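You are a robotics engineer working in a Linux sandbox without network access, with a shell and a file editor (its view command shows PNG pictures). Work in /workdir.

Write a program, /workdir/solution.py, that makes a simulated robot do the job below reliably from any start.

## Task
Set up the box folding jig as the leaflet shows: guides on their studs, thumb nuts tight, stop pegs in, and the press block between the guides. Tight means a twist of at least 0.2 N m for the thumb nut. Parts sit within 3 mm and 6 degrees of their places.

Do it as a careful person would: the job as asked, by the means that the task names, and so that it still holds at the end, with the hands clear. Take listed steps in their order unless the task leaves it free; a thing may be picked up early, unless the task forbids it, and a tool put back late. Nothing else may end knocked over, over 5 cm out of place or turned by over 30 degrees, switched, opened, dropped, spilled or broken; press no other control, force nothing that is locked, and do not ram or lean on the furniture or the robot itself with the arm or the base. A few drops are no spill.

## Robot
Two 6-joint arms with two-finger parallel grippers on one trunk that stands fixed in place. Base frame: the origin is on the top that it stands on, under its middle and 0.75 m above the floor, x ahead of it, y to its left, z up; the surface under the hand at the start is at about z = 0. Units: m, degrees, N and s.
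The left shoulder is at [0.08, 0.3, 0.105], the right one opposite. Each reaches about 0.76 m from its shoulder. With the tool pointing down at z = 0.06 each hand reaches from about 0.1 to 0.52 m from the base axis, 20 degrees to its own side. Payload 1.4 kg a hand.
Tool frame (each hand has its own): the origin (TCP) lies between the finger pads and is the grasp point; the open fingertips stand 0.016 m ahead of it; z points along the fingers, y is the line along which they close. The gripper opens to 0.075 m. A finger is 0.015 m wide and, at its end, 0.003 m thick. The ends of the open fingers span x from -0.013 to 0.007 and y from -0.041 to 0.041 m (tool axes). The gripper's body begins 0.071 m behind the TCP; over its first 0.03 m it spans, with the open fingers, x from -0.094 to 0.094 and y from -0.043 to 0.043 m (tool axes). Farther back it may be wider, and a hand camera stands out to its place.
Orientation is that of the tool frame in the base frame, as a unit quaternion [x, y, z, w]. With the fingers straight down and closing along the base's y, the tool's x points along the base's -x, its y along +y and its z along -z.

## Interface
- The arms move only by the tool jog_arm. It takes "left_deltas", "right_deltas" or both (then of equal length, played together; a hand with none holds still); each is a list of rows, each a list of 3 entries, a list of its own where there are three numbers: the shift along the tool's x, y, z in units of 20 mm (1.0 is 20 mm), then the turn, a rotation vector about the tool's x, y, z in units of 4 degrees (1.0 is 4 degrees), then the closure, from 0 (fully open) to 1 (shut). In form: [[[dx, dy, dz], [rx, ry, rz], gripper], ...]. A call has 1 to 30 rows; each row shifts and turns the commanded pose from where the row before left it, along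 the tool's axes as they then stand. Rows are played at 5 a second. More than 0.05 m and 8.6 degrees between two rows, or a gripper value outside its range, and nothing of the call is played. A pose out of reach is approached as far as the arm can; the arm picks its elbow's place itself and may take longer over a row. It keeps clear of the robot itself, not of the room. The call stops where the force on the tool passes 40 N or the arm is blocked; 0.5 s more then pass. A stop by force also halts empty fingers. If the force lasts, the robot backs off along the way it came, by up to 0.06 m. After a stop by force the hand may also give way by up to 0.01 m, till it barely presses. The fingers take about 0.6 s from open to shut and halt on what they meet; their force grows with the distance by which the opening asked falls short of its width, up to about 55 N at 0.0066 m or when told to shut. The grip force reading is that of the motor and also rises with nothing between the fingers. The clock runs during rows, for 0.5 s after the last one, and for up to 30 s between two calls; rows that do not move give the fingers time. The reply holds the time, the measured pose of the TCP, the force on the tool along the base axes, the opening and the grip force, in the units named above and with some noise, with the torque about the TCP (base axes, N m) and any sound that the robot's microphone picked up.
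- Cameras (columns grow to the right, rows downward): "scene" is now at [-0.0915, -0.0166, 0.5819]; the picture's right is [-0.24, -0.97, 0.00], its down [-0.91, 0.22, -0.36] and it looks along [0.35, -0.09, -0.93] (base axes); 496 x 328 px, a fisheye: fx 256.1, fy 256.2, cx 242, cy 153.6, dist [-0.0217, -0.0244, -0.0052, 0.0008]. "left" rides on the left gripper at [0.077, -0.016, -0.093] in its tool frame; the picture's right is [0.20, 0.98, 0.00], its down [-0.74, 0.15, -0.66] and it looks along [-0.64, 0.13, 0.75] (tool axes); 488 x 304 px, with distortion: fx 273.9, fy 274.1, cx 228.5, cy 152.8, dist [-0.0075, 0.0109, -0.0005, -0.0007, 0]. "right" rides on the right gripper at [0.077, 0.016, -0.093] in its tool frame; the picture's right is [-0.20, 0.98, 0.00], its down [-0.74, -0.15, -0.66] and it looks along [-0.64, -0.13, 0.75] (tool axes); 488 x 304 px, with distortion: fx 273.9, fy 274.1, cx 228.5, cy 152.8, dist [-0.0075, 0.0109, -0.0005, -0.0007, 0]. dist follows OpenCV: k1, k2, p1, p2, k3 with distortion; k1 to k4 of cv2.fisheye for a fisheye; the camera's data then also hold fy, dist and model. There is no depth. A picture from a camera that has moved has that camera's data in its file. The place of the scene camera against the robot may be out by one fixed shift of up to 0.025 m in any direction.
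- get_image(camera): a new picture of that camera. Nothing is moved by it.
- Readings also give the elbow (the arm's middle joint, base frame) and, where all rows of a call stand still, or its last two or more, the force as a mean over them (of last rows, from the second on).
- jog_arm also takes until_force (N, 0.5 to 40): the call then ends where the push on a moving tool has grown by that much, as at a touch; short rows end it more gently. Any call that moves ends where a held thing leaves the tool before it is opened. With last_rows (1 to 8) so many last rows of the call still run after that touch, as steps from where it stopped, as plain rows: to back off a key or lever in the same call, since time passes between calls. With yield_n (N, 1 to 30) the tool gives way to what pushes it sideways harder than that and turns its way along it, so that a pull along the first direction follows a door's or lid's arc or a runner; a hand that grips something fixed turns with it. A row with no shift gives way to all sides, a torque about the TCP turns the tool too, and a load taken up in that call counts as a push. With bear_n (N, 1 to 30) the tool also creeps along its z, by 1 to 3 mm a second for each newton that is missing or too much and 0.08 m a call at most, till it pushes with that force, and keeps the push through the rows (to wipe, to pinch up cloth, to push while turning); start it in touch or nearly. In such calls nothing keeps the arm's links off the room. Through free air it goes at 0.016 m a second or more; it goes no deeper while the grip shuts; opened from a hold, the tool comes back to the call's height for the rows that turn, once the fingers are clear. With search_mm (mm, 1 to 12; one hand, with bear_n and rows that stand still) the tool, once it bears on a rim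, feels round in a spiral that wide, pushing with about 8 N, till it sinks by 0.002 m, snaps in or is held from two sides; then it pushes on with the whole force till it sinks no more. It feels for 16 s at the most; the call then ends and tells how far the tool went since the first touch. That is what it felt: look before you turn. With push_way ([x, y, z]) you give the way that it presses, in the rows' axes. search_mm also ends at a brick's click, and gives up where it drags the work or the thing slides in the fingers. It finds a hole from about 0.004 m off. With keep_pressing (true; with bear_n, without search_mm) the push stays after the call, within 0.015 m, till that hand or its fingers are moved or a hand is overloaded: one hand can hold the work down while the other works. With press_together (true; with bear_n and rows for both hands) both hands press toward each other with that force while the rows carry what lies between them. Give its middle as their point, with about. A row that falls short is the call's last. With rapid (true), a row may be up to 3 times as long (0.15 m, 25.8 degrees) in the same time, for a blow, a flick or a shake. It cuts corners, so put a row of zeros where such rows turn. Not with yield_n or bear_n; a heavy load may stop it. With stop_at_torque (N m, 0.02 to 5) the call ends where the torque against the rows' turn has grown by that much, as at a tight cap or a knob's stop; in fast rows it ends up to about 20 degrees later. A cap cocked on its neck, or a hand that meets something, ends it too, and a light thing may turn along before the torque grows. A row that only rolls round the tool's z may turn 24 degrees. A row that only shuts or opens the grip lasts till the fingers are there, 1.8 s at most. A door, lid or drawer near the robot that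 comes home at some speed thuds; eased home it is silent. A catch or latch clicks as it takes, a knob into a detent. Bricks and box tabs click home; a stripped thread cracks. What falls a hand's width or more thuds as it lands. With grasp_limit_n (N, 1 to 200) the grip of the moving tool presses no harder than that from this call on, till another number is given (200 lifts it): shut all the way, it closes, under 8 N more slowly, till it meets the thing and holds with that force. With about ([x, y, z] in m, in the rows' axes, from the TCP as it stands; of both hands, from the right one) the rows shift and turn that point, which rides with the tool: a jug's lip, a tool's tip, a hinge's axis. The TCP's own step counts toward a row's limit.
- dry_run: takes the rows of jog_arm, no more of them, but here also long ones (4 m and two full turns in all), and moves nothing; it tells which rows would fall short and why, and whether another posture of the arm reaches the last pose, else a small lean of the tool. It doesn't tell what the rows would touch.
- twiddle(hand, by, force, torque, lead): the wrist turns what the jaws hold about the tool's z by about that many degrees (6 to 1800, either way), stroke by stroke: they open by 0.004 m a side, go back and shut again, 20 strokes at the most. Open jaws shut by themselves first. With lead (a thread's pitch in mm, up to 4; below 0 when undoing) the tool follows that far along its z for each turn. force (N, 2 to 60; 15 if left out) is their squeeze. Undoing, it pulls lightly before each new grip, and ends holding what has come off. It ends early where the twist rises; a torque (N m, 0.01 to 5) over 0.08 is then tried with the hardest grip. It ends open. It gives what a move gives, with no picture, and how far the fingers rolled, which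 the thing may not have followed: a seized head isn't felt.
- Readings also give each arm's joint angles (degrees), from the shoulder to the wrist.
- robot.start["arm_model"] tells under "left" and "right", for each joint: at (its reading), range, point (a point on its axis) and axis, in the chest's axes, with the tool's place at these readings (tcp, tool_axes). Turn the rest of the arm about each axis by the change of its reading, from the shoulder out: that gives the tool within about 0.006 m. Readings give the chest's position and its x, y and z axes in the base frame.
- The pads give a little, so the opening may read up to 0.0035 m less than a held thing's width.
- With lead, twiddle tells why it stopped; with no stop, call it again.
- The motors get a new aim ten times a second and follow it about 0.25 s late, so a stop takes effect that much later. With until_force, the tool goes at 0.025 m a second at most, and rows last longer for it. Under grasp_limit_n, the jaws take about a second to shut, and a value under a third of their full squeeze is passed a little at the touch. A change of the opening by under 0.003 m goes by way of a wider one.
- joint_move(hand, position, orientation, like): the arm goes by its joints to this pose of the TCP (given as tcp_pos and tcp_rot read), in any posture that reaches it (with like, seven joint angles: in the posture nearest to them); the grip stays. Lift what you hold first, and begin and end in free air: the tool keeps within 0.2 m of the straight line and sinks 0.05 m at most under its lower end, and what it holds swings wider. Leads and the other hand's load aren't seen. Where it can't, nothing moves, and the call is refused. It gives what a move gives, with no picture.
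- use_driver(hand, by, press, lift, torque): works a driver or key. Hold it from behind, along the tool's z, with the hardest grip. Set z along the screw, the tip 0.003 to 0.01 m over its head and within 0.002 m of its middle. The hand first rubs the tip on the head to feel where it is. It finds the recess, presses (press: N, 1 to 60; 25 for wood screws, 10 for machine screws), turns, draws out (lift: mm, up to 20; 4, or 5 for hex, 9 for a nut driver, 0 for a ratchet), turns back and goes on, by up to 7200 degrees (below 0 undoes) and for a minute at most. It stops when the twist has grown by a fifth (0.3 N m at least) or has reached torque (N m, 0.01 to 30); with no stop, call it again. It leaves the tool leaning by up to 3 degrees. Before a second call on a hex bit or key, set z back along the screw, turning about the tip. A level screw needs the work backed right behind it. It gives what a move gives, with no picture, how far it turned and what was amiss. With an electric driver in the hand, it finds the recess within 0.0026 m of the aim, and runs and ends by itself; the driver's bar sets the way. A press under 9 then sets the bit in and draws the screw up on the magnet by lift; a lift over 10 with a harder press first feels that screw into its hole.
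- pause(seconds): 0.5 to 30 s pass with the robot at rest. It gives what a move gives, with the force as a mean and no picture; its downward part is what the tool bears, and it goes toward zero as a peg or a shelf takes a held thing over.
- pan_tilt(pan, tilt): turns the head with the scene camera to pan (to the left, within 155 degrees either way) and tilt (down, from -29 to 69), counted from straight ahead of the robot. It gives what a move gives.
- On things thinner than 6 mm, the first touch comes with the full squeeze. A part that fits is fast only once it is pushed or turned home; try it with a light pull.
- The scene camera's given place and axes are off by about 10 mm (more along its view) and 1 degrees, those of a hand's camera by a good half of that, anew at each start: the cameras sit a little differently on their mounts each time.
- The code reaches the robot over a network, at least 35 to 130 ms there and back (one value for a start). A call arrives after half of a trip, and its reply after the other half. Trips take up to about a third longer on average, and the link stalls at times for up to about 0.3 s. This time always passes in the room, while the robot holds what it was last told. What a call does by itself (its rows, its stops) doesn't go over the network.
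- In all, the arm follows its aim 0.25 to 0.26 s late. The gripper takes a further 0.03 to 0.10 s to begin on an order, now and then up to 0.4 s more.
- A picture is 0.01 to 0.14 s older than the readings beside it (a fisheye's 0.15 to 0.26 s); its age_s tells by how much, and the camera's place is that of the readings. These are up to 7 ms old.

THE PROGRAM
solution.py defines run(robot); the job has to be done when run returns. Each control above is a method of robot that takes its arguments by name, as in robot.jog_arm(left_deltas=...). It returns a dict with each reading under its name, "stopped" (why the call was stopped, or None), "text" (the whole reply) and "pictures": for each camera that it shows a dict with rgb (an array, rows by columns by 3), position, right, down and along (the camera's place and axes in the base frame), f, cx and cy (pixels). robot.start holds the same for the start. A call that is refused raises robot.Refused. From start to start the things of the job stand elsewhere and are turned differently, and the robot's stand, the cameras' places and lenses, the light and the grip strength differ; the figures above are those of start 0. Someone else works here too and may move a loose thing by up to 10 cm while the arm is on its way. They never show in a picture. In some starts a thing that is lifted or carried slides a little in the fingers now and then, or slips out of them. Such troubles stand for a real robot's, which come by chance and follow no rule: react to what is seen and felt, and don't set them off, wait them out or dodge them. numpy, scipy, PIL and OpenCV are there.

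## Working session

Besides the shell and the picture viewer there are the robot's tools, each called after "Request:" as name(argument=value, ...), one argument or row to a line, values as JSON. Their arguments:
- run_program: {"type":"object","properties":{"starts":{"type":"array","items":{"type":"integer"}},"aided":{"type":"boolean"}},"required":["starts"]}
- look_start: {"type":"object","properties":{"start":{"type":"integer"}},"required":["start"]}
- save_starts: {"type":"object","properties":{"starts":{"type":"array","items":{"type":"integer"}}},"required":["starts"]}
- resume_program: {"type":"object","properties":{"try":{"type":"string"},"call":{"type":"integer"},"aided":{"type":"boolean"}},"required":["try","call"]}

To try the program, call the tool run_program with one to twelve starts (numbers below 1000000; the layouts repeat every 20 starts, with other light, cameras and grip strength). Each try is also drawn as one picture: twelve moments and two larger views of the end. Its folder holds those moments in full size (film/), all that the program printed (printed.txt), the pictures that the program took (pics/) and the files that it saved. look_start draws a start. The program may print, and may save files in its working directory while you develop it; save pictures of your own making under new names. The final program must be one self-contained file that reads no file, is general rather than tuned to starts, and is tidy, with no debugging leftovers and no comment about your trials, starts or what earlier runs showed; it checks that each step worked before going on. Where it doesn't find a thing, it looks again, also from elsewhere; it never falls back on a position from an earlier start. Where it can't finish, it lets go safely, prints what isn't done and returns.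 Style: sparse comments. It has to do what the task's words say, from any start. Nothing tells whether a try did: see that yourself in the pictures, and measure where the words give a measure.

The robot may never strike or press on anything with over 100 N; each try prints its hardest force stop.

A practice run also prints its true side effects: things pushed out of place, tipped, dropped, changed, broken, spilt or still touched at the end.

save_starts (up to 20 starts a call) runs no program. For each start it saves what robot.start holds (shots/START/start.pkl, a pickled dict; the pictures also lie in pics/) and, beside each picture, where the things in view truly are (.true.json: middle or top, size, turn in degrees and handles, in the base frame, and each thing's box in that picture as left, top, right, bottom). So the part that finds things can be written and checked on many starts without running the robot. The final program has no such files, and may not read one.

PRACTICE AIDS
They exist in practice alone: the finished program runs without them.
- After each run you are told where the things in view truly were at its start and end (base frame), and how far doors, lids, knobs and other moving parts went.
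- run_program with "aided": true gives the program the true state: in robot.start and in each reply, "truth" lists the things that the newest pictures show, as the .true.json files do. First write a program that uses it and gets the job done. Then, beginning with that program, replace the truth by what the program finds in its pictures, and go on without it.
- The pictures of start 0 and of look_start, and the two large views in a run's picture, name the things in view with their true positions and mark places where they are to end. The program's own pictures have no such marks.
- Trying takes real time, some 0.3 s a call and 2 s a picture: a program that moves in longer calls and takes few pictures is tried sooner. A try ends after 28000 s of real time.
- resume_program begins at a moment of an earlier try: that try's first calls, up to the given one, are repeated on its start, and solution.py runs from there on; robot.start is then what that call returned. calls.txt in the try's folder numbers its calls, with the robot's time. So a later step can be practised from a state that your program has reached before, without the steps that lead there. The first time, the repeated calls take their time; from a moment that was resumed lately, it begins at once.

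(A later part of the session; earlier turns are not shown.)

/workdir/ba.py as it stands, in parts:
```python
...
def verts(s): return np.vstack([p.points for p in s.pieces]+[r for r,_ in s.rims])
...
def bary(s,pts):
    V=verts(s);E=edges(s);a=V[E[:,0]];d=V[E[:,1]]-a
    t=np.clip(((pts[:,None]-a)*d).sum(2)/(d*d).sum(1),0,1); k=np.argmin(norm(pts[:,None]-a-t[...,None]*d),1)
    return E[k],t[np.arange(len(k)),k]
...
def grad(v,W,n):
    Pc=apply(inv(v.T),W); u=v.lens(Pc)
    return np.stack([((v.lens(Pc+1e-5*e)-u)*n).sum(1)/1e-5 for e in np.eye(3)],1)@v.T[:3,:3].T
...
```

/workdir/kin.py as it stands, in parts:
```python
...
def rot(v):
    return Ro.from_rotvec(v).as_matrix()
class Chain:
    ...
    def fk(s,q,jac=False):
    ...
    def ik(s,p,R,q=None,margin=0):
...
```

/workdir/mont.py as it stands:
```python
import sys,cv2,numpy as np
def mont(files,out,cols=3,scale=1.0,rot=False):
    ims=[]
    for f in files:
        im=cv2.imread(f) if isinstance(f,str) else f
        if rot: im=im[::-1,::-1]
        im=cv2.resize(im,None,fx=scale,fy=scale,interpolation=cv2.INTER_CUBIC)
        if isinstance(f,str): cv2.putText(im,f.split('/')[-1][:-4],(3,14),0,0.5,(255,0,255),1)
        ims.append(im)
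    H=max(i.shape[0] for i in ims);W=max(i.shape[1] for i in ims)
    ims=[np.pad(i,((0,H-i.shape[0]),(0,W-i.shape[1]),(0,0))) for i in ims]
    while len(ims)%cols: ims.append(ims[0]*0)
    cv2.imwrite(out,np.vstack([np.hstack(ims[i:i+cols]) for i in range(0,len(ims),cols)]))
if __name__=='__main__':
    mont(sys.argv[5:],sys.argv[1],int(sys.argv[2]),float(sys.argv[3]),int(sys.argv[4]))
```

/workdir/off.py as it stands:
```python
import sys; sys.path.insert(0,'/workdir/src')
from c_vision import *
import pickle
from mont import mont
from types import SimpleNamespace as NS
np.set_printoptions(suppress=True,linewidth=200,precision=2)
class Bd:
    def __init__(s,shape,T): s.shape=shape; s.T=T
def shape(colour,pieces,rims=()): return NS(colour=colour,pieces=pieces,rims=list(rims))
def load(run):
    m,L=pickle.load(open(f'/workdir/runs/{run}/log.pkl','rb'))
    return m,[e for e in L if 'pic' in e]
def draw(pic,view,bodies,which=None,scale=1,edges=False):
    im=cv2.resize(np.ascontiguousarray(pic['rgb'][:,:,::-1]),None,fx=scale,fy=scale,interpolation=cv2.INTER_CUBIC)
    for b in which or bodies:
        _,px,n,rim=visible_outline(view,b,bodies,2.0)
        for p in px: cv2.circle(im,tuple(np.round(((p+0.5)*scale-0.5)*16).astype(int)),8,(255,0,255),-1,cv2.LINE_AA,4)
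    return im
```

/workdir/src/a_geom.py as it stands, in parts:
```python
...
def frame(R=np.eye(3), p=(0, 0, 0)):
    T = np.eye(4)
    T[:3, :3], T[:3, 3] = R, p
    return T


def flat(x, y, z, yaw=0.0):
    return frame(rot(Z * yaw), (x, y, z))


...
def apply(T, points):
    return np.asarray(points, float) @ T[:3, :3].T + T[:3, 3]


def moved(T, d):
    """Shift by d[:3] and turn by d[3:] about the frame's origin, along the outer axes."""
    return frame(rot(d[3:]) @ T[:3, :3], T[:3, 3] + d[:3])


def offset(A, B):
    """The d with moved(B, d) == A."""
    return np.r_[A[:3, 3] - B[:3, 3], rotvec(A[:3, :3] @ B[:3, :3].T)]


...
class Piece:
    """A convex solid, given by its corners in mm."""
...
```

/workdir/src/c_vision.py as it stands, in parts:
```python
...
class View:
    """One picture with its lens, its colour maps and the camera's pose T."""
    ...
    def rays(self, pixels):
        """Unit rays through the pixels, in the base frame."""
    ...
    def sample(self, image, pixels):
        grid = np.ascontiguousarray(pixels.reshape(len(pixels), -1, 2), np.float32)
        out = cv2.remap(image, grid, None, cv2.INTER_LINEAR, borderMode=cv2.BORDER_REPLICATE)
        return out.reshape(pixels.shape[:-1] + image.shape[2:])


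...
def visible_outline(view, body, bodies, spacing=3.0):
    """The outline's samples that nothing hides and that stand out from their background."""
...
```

View /tmp/a.png

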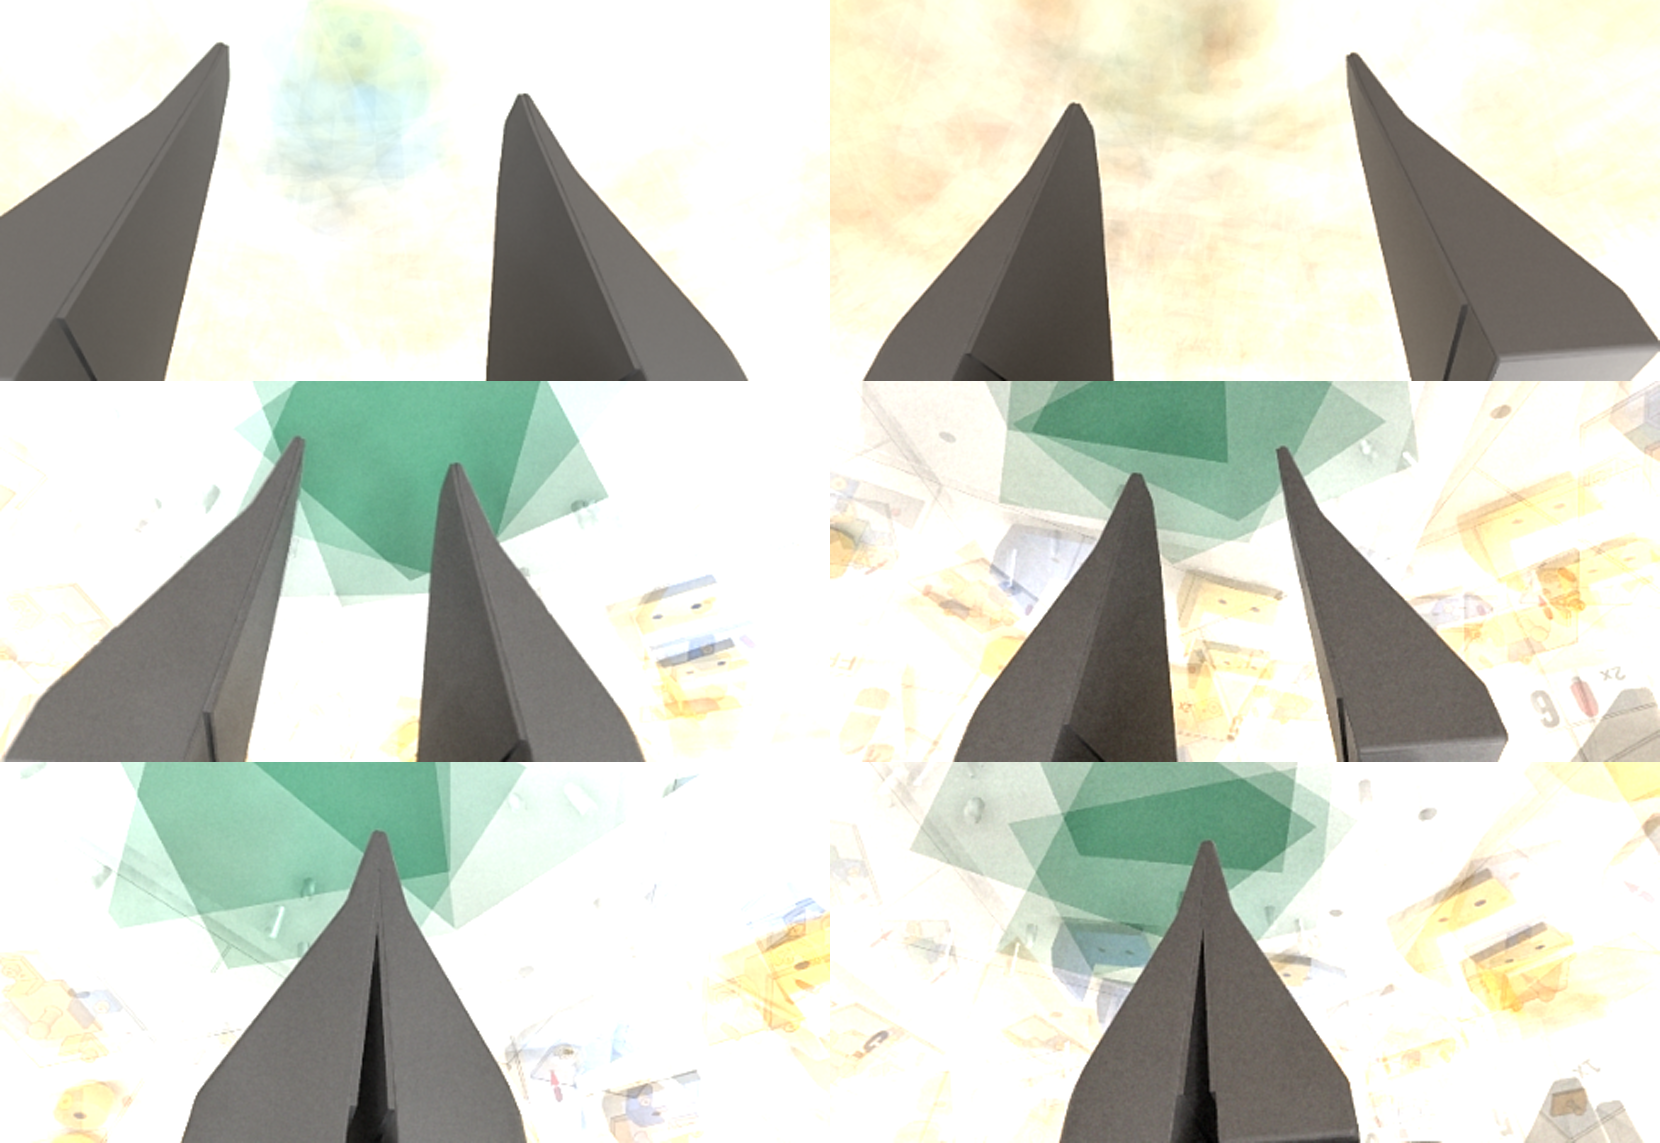

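```bash
cd /workdir; cat > fing.py <<'E'
from ba import *
from kin import Chain
from scipy.optimize import least_squares
TH,R=pickle.load(open('ba.pkl','rb'))
# hand-eye priors
G=[]
def tool(e,h): return frame(Rotation.from_quat(e[h+'_tcp_rot']).as_matrix(),e[h+'_tcp_pos'])
for run,V,BT in R:
  m,P=load(run)
  for h in ('left','right'):
    c=Chain(m[h],np.array([0,0,0.105])); rows=[]
    for i,T in V:
        e=P[i]
        if e['cam']!=h: continue
        t=tool(e,h); q=np.radians(np.array(e[h+'_joint angles'])[c.k]); q,_=c.ik(t[:3,3],t[:3,:3],q=q)
        rows.append(NS(q=q,T=T,M=inv(t)@View(e['pic']).T))
    M0=moved(rows[0].M,np.mean([offset(r.M,rows[0].M) for r in rows],0))
    def f(x):
        o=[]
        for r in rows:
            p,Rr=c.fk(r.q+x[6:12]); o.append(offset(r.T,frame(rot(x[15:18]),x[12:15])@frame(Rr,p)@moved(M0,x[:6])))
        return np.r_[(np.array(o)*([1000]*3+[57.3*3]*3)).ravel(),x[:3]/0.005,x[3:6]/0.01,x[6:12]/0.05,x[12:18]/0.01]
    s=least_squares(f,np.zeros(18),loss='soft_l1'); C=np.linalg.inv(s.jac.T@s.jac)[:6,:6]*4
    print(run,h,M0[:3,3]*1000,s.x[:6]*([1000]*3+[57.3]*3),np.sqrt(np.diag(C))*([1000]*3+[57.3]*3))
    pics=[]
    for lo,hi in ((0.07,1),(0.05,0.06),(0.03,0.04),(0.01,0.02),(-1,0.003)):
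        E=[e for e in P if e['cam']==h and lo<e[h+'_width']<hi]
        pic=dict(E[0]['pic']); pic['rgb']=np.mean([(e['pic']['rgb']/255.)**2.2 for e in E],0)**(1/2.2)*255
        pics.append((View(pic),np.mean([e[h+'_width'] for e in E]),pic))
    G.append(NS(name=run+h,M0=moved(M0,s.x[:6]),Pi=np.linalg.inv(C),pics=pics,given=M0))
for k in range(20):
    d=pickle.load(open(f'shots/{k}/start.pkl','rb'))
    for h in ('left','right'):
        v=View(d['pictures'][h]); M0=inv(tool(d,h))@v.T
        G.append(NS(name=f'{k}{h}',M0=M0,Pi=np.diag([1/0.005**2]*3+[1/0.01**2]*3),pics=[(v,0.075,d['pictures'][h])],given=M0))
print(np.array([g.given[:3,3] for g in G[4::2]]).std(0)*1000)
F=dict(xc=0.,z0=16.,z1=9.,z2=-8.,z3=-42.,w0=2.,w1=5.,w2=9.,w3=22.,w4=28.,i0=0.,i2=0.,i3=1.,i4=2.,o0=2.,o1=3.5,o2=7.,o3=24.,o4=27.)
def finger(t):
    t=NS(**t); L=[(t.z0,t.w0,t.i0,t.o0),(t.z1,t.w1,t.i0,t.o1),(t.z2,t.w2,t.i2,t.o2),(t.z3,t.w3,t.i3,t.o3),(-60,t.w4,t.i4,t.o4)]
    S=[[(s*w,y,z) for s in(-1,1) for y in(i,o)] for z,w,i,o in L]
    S=np.array(S)+[t.xc,0,0]
    return shape('dark',[Piece(np.vstack(S[k:k+2]),1) for k in range(4)])
def fingers(sh,w,xc): return [Bd(sh,flat(0,w/2,0)),Bd(sh,flat(2*xc*MM,-w/2,0,np.pi))]
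def dark(v,px,n,reach):
    at=np.arange(-reach-2,reach+2.1,0.5)
    L=v.sample(v.light,px[:,None]+n[:,None]*at[:,None]).sum(2)
    d=(L[:,2:]-L[:,:-2]); sc=d/(L[:,:-2]+0.1); k=np.argmax(sc[:,1:-3],1)+1; r=np.arange(len(k))
    for _ in range(2): k=k+(d[r,k+1]>d[r,k])
    a,b,c=d[r,k-1],d[r,k],d[r,k+1]
    ok=(b>=a)&(b>=c)&(sc[r,k]>0.25)
    return np.where(ok,at[k+1]+0.25*(c-a)/np.maximum(2*b-a-c,1e-6),np.nan)
FIX={'i0'}; K=[k for k in F if k not in FIX]; F0=dict(F)
for g in G: g.M=g.M0.copy()
for it,reach in enumerate((30,30,20,20,14,10,8,6,4,4,3,3,3,3,3,3)):
    sh=finger(F); dV=np.array([(verts(finger({**F,k:F[k]+0.01}))-verts(sh))/0.01 if k!='xc' else verts(sh)*0 for k in K])
    n=len(K)+6*len(G); H=np.zeros((n,n)); b=np.zeros(n); rs=[]
    for j,g in enumerate(G):
        o=len(K)+6*j; idx=list(range(len(K)))+list(range(o,o+6))
        for v,w,_ in g.pics:
            v.T=g.M; B=fingers(sh,w,F['xc'])
            for f in B:
                pts,px,nn,rim=visible_outline(v,f,B,3)
                if not len(pts): continue
                s=dark(v,px,nn,reach); ok=np.isfinite(s)&(pts[:,2]>-0.05)
                pts,px,nn,s=pts[ok],px[ok],nn[ok],s[ok]
                if not len(pts): continue
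                W=apply(f.T,pts); Gd=grad(v,W,nn); E,t=bary(sh,pts)
                dP=dV[:,E[:,0]]*(1-t)[:,None]+dV[:,E[:,1]]*t[:,None]
                J=np.hstack([(dP*(Gd@f.T[:3,:3])).sum(2).T,-Gd,-np.cross(W-v.T[:3,3],Gd)]); J[:,0]=Gd[:,0]*MM
                wt=1/(1+(s/max(0.7,reach/2))**2)**2/max(1,reach/3)**2*(1 if len(g.pics)>1 else 0.3)
                H[np.ix_(idx,idx)]+=J.T@(J*wt[:,None]); b[idx]+=J.T@(wt*s); rs.append(s)
        H[o:o+6,o:o+6]+=g.Pi; b[o:o+6]-=g.Pi@offset(g.M,g.M0)
    for i,k in enumerate(K): H[i,i]+=0.3
    d=np.linalg.solve(H,b)
    for i,k in enumerate(K): F[k]+=float(np.clip(d[i],-3,3))
    for j,g in enumerate(G): g.M=moved(g.M,d[len(K)+6*j:][:6])
    print(it,len(np.concatenate(rs)),np.median(np.abs(np.concatenate(rs))))
print({k:round(v,2) for k,v in F.items()})
for g in G[:4]: print(g.name,offset(g.M,g.M0)*([1000]*3+[57.3]*3))
O=np.array([offset(g.M,g.M0) for g in G[4:]])*([1000]*3+[57.3]*3); print(O[::2].mean(0),O[1::2].mean(0),O.std(0))
ims=[]
for g in G[:2]:
    for v,w,pic in g.pics[::2]:
        v.T=g.M; ims.append(draw({'rgb':np.clip(pic['rgb']*1.5,0,255).astype(np.uint8)},v,fingers(finger(F),w,F['xc']),scale=2)[160:,100:900])
mont([ims[i] for i in (0,3,1,4,2,5)],'/tmp/a.png',2)
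pickle.dump((F,[(g.name,g.M) for g in G]),open('fing.pkl','wb'))
E
time python fing.py
```

```text
006_start7 left [ 77.54 -16.03 -93.96] [-4.54  4.25  8.79  0.02 -0.24 -0.03] [0.5  2.34 3.52 0.14 0.15 1.12]
006_start7 right [ 77.76  16.15 -93.48] [ 1.8   2.49  1.24  0.37 -0.78  0.02] [0.6  2.46 2.99 0.15 0.16 1.11]
006_start13 left [ 77.44 -16.14 -93.97] [ 0.66  0.68 -7.    0.34 -0.22  0.03] [0.53 2.41 3.8  0.15 0.15 1.1 ]
006_start13 right [ 77.28  15.79 -93.34] [-5.99  4.65  6.58  0.08 -0.54 -0.02] [0.64 2.34 3.18 0.15 0.15 1.13]
[0.18 0.26 0.2 ]
0 8717 9.766782447695732
1 9584 4.757570363581181
2 9537 3.132697716355324
3 9315 2.4039972871541977
4 9443 2.0565330237150192
5 9038 1.7604907676577568
6 9129 1.5878634750843048
7 8615 1.3977580443024635
8 8069 1.190920427441597
9 8055 1.1225014850497246
10 7496 0.9747658539563417
11 7493 0.9350046813488007
12 7529 0.8841909691691399
13 7543 0.8395589292049408
14 7508 0.77227533608675
15 7443 0.6933471113443375
{'xc': -8.95, 'z0': 12.51, 'z1': -8.74, 'z2': -16.76, 'z3': -35.63, 'w0': 16.39, 'w1': 15.85, 'w2': 17.09, 'w3': 19.68, 'w4': 50.0, 'i0': 0.0, 'i2': -0.26, 'i3': -0.77, 'i4': 1.2, 'o0': 2.37, 'o1': 6.41, 'o2': 7.55, 'o3': 13.52, 'o4': 32.2}
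006_start7left [-0.02  2.43  1.39  0.21  0.    0.94]
006_start7right [ 0.09 -0.21  3.24 -0.53 -0.08  0.46]
006_start13left [ 0.1   1.84  0.9   0.14 -0.14  0.57]
006_start13right [ 0.32 -1.91  3.53 -0.51 -0.15 -0.41]
[ 1.72  0.22 -0.92 -0.16 -0.29 -0.12] [-2.1   1.07 -0.22  0.25 -0.29  0.04] [5.6  3.17 5.44 0.31 0.19 0.2 ]
real	0m31.018s
user	0m28.801s
sys	0m2.292s
```

View /tmp/a.png

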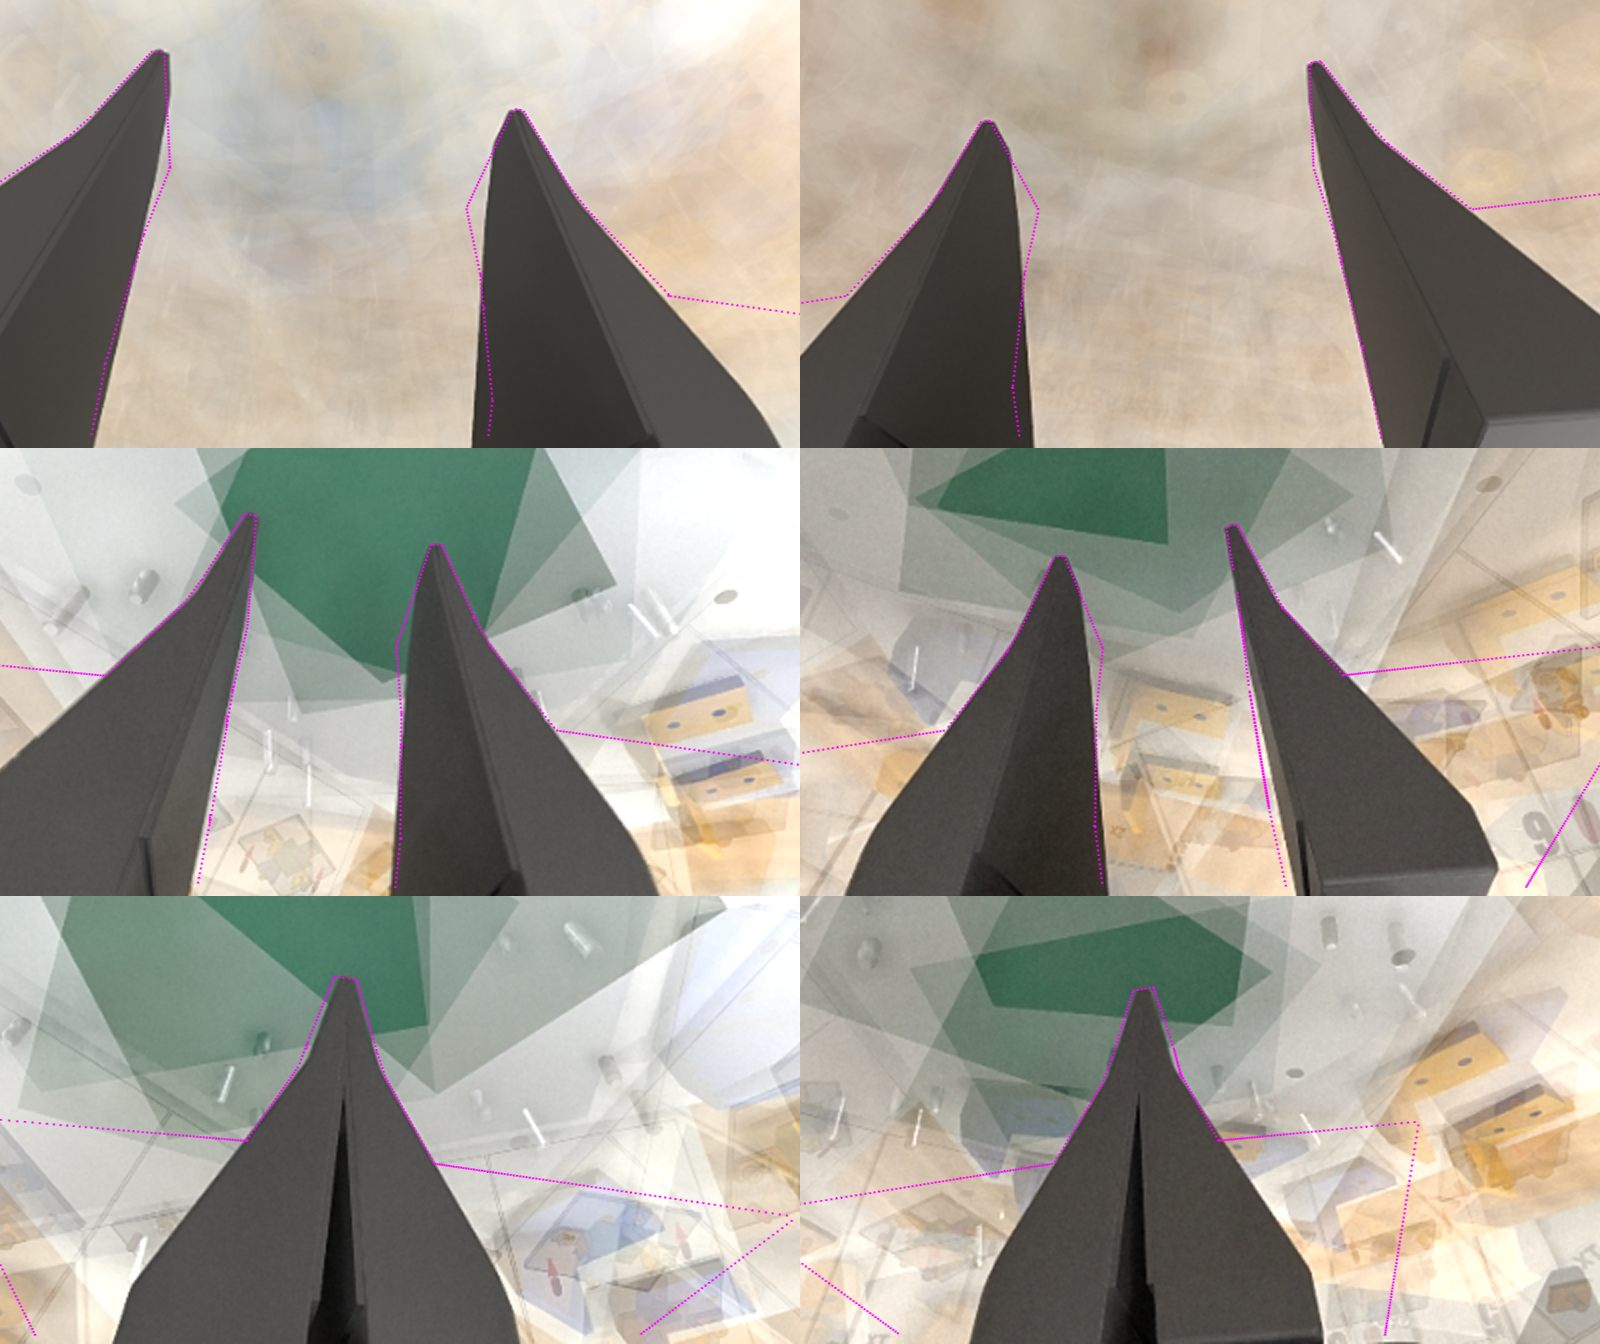

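```bash
cd /workdir; cat > /tmp/tri.py <<'E'
import sys; sys.path.insert(0,'/workdir')
from off import *
F,M=pickle.load(open('/workdir/fing.pkl','rb')); m,P=load('006_start7')
v=View(P[0]['pic']); v.T=M[0][1]
def tri(obs):
    A=np.zeros((3,3));b=np.zeros(3)
    for (u,w),op,s in obs:
        r=v.rays(np.array([[u/1.7-0.2,w/1.7+80-0.2]]))[0]; o=v.T[:3,3]-[0,s*op/2,0]
        r=r*[1,s,1]; o=o*[1,s,1]; Q=np.eye(3)-np.outer(r,r); A+=Q; b+=Q@o
    return np.linalg.solve(A,b)*1000
print('tip',tri([((222,44),.075,-1),((524,95),.075,1),((299,56),.0375,-1),((456,83),.0375,1)]))
print('tip far',tri([((228,80),.075,-1),((505,122),.075,1),((443,99),.0375,1)]))
print('kink',tri([((152,114),.075,-1),((574,167),.075,1),((245,129),.0375,-1),((497,158),.0375,1),((346,143),0,-1),((404,148),0,1)]))
print('pad',tri([((64,319),.075,-1),((640,371),.075,1),((208,332),.0375,-1),((525,360),.0375,1),((352,346),0,-1),((390,348),0,1)]))
print('kink2',tri([((725,338),.075,1),((35,323),.0375,-1),((624,339),.0375,1),((201,328),0,-1),((515,343),0,1)]))
E
python /tmp/tri.py
```

```text
tip [ 7.45  0.86 12.12]
tip far [-0.13 -1.19 10.62]
kink [  7.96   6.39 -14.99]
pad [  9.34   2.53 -56.21]
kink2 [  5.83  23.39 -52.  ]
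```

```bash
cd /workdir; python - <<'E'
s=open('fing.py').read()
a=s.index("F=dict(xc"); b=s.index("def dark")
s=s[:a]+'''F=dict(z0=12.5,z1=10.,z2=-15.,z3=-52.,a0=7.,a2=8.,a3=9.,a4=9.,b2=7.5,b3=6.,b0=7.,c0=0.,c2=-12.,c3=-32.,c4=-42.,i0=0.,i2=0.,i3=2.,i4=3.,o0=2.,o2=6.4,o3=23.4,o4=26.)
def finger(t,s=1):
    t=NS(**t); L=[(t.z0,t.z1,t.a0,t.b0,t.c0,t.i0,t.o0),(t.z2,t.z2,t.a2,t.b2,t.c2,t.i2,t.o2),(t.z3,t.z3,t.a3,t.b3,t.c3,t.i3,t.o3),(-68,-68,t.a4,t.b3,t.c4,t.i4,t.o4)]
    S=np.array([[(a,i,z),(b,o,z),(c,i,zz),(c,o,zz)] for z,zz,a,b,c,i,o in L])*[1,s,1]
    return shape('dark',[Piece(np.vstack(S[k:k+2]),1) for k in range(3)])
def fingers(sh,w): return [Bd(sh[0],flat(0,w/2,0)),Bd(sh[1],flat(0,-w/2,0))]
'''+s[b:]
s=s.replace("sh=finger(F); dV=np.array([(verts(finger({**F,k:F[k]+0.01}))-verts(sh))/0.01 if k!='xc' else verts(sh)*0 for k in K])","sh=[finger(F),finger(F,-1)]; dV0=np.array([(verts(finger({**F,k:F[k]+0.01}))-verts(sh[0]))/0.01 for k in K])")
s=s.replace("fingers(sh,w,F['xc'])","fingers(sh,w)").replace("E,t=bary(sh,pts)","E,t=bary(f.shape,pts); dV=dV0*[1,1 if f is B[0] else -1,1]").replace("; J[:,0]=Gd[:,0]*MM","").replace("fingers(finger(F),w,F['xc'])","fingers(sh,w)").replace("pts[:,2]>-0.05","pts[:,2]>-0.062")
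s=s.replace("FIX={'i0'}","FIX=set()").replace("(30,30,20,20,14,10,8,6,4,4,3,3,3,3,3,3)","(30,20,14,10,8,6,4,4,3,3,3,3,3,3)").replace("for i,k in enumerate(K): F[k]+=float(np.clip(d[i],-3,3))","for i,k in enumerate(K): F[k]+=float(np.clip(d[i],-3,3))*(it>2)").replace("H[i,i]+=0.3","H[i,i]+=0.3 if it>2 else 1e6")
open('fing.py','w').write(s)
E
python fing.py | tail -8
```

```text
12 11184 0.2084398716688156
13 11184 0.18106873333454132
{'z0': 12.89, 'z1': 12.24, 'z2': -14.11, 'z3': -50.01, 'a0': 6.36, 'a2': 4.26, 'a3': 8.43, 'a4': 7.53, 'b2': 7.22, 'b3': 7.0, 'b0': 6.89, 'c0': -5.42, 'c2': -28.36, 'c3': -60.97, 'c4': -43.99, 'i0': -0.29, 'i2': 0.52, 'i3': 2.95, 'i4': 4.73, 'o0': 2.65, 'o2': 7.16, 'o3': 22.4, 'o4': 26.74}
006_start7left [ 0.19  1.22  0.13  0.04 -0.03  0.47]
006_start7right [-0.1   0.88  2.28 -0.15  0.08  0.62]
006_start13left [ 0.13  1.46 -0.83  0.03  0.04  0.63]
006_start13right [ 0.11 -0.59  2.08 -0.15  0.07 -0.08]
[ 1.13  0.53 -1.39 -0.02 -0.1   0.07] [-2.27  0.73  0.82 -0.06 -0.22 -0.09] [6.14 3.25 6.12 0.22 0.24 0.24]
```

View /tmp/a.png

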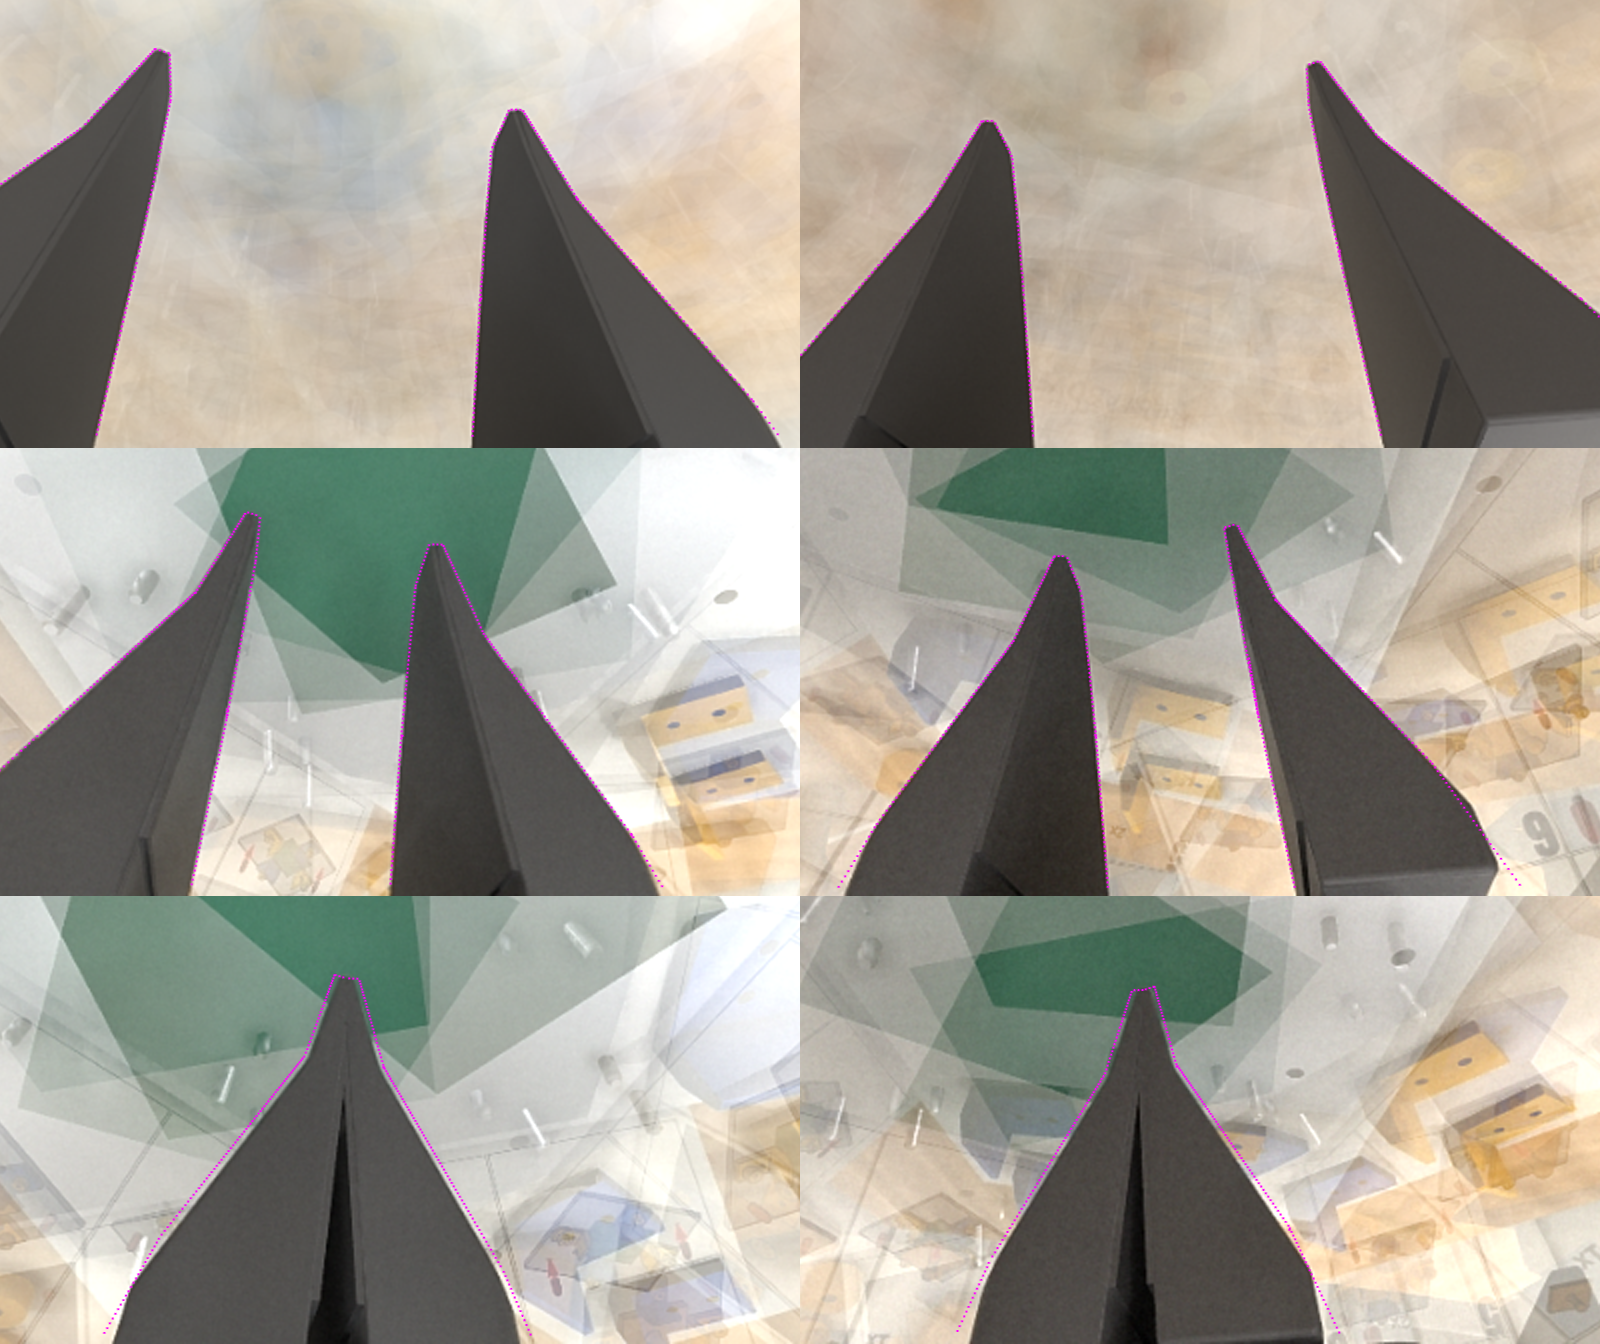

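```bash
cd /workdir; python - <<'E'
import json,pickle
d=json.load(open('shots/5/pics/000_scene.true.json'))
print(json.dumps(d)[:2500])
d=pickle.load(open('shots/5/start.pkl','rb')); print(list(d)); print(d['text'])
E
head -12 runs/006_start7/calls.txt | cut -c1-200; ls runs/006_start7 | head -20
```

```text
{"time_s": 0.0, "things": [{"name": "blue guide", "centre": [0.38, 0.318, 0.03], "size": [0.058, 0.068, 0.044], "yaw": 6.0, "tilt": 0, "foot_top_z": [0.008, 0.052], "box": [202, 73, 230, 100]}, {"name": "blue guide", "centre": [0.383, 0.413, 0.03], "size": [0.058, 0.068, 0.044], "yaw": -96.0, "tilt": 0, "foot_top_z": [0.008, 0.052], "box": [178, 64, 204, 92]}, {"name": "yellow guide", "centre": [0.258, 0.314, 0.03], "size": [0.042, 0.068, 0.044], "yaw": -93.0, "tilt": 0, "foot_top_z": [0.008, 0.052], "box": [184, 101, 210, 132]}, {"name": "stop peg", "centre": [0.246, -0.102, 0.016], "size": [0.016, 0.016, 0.041], "yaw": 95.0, "tilt": 90, "foot_top_z": [0.005, 0.027], "box": [334, 170, 342, 185]}, {"name": "stop peg", "centre": [0.2, -0.188, 0.032], "size": [0.016, 0.016, 0.041], "yaw": 90.0, "tilt": 0, "foot_top_z": [0.011, 0.052], "box": [361, 198, 371, 207]}, {"name": "wooden press block", "centre": [0.385, -0.155, 0.041], "size": [0.137, 0.119, 0.066], "yaw": -90.0, "tilt": 0, "foot_top_z": [0.008, 0.074], "box": [339, 119, 386, 170]}, {"name": "thumb nut", "centre": [0.286, -0.072, 0.016], "size": [0.026, 0.026, 0.016], "yaw": -105.0, "tilt": 0, "foot_top_z": [0.008, 0.024], "box": [326, 155, 337, 165]}, {"name": "thumb nut", "centre": [0.267, -0.134, 0.016], "size": [0.026, 0.026, 0.016], "yaw": 90.0, "tilt": 0, "foot_top_z": [0.008, 0.024], "box": [346, 169, 356, 179]}, {"name": "thumb nut", "centre": [0.267, -0.186, 0.016], "size": [0.026, 0.026, 0.016], "yaw":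 90.0, "tilt": 0, "foot_top_z": [0.008, 0.024], "box": [362, 176, 373, 187]}, {"name": "thumb nut", "centre": [0.267, -0.238, 0.016], "size": [0.026, 0.026, 0.016], "yaw": 90.0, "tilt": 0, "foot_top_z": [0.008, 0.024], "box": [378, 182, 388, 194]}, {"name": "jig plate", "centre": [0.315, 0.105, 0.025], "size": [0.287, 0.269, 0.033], "yaw": -90.0, "tilt": 0, "foot_top_z": [0.008, 0.041], "box": [205, 81, 333, 191]}, {"name": "white parts board", "centre": [0.315, 0.105, 0.01], "size": [0.74, 0.32, 0.02], "yaw": -90.0, "tilt": 0, "foot_top_z": [0.0, 0.02], "box": [139, 65, 391, 234]}, {"name": "jig leaflet", "centre": [0.572, 0.105, 0.133], "size": [0.42, 0.193, 0.265], "yaw": -90.0, "tilt": 0, "foot_top_z": [0.0, 0.265], "box": [230, -14, 397, 120]}]}
['stopped', 'text', 'time_s', 'left_tcp_pos', 'left_tcp_rot', 'left_wrist_force', 'left_torque', 'left_width', 'left_grip_force', 'left_joint angles', 'left_elbow', 'right_tcp_pos', 'right_tcp_rot', 'right_wrist_force', 'right_torque', 'right_width', 'right_grip_force', 'right_joint angles', 'right_elbow', 'chest position', 'chest axes', 'head pan, tilt', 'pictures', 'arm_model']
time_s: 0.0
left_tcp_pos: [0.3992, 0.2923, 0.1152]
left_tcp_rot: [-0.005, 1.0, -0.011, 0.0]
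left_wrist_force: [0.3, 0.5, -0.1]
left_torque: [-0.01, -0.04, 0.0]
left_width: 0.0751
left_grip_force: 0.0
left_joint angles: [0.6, 24.9, 0.0, 76.4, 78.7, 88.7, 1.1]
left_elbow: [0.1911, 0.299, 0.345]
right_tcp_pos: [0.4012, -0.2925, 0.1223]
right_tcp_rot: [0.004, 1.0, 0.01, -0.001]
right_wrist_force: [0.0, -0.5, -0.4]
right_torque: [0.02, -0.01, 0.0]
right_width: 0.0751
right_grip_force: 0.0
right_joint angles: [0.6, 25.6, 0.0, 73.7, 80.8, 88.8, 1.0]
right_elbow: [0.1939, -0.299, 0.343]
chest position: [-0.0, 0.0002, 0.1049]
chest axes: [[1.0, 0.0, 0.0], [0.0, 1.0, 0.0], [0.0, 0.0, 1.0]]
head pan, tilt: [22.9, 61.0]
1 1.1 s pan_tilt
2 2.0 s joint_move
3 6.8 s jog_arm
4 7.9 s pause
5 7.9 s get_image
6 9.3 s jog_arm
7 10.4 s pause
8 10.4 s get_image
9 11.8 s jog_arm
10 12.9 s pause
11 13.0 s get_image
12 14.3 s jog_arm
calls.txt
film
film.png
log.pkl
pics
printed.txt
solution.py
```

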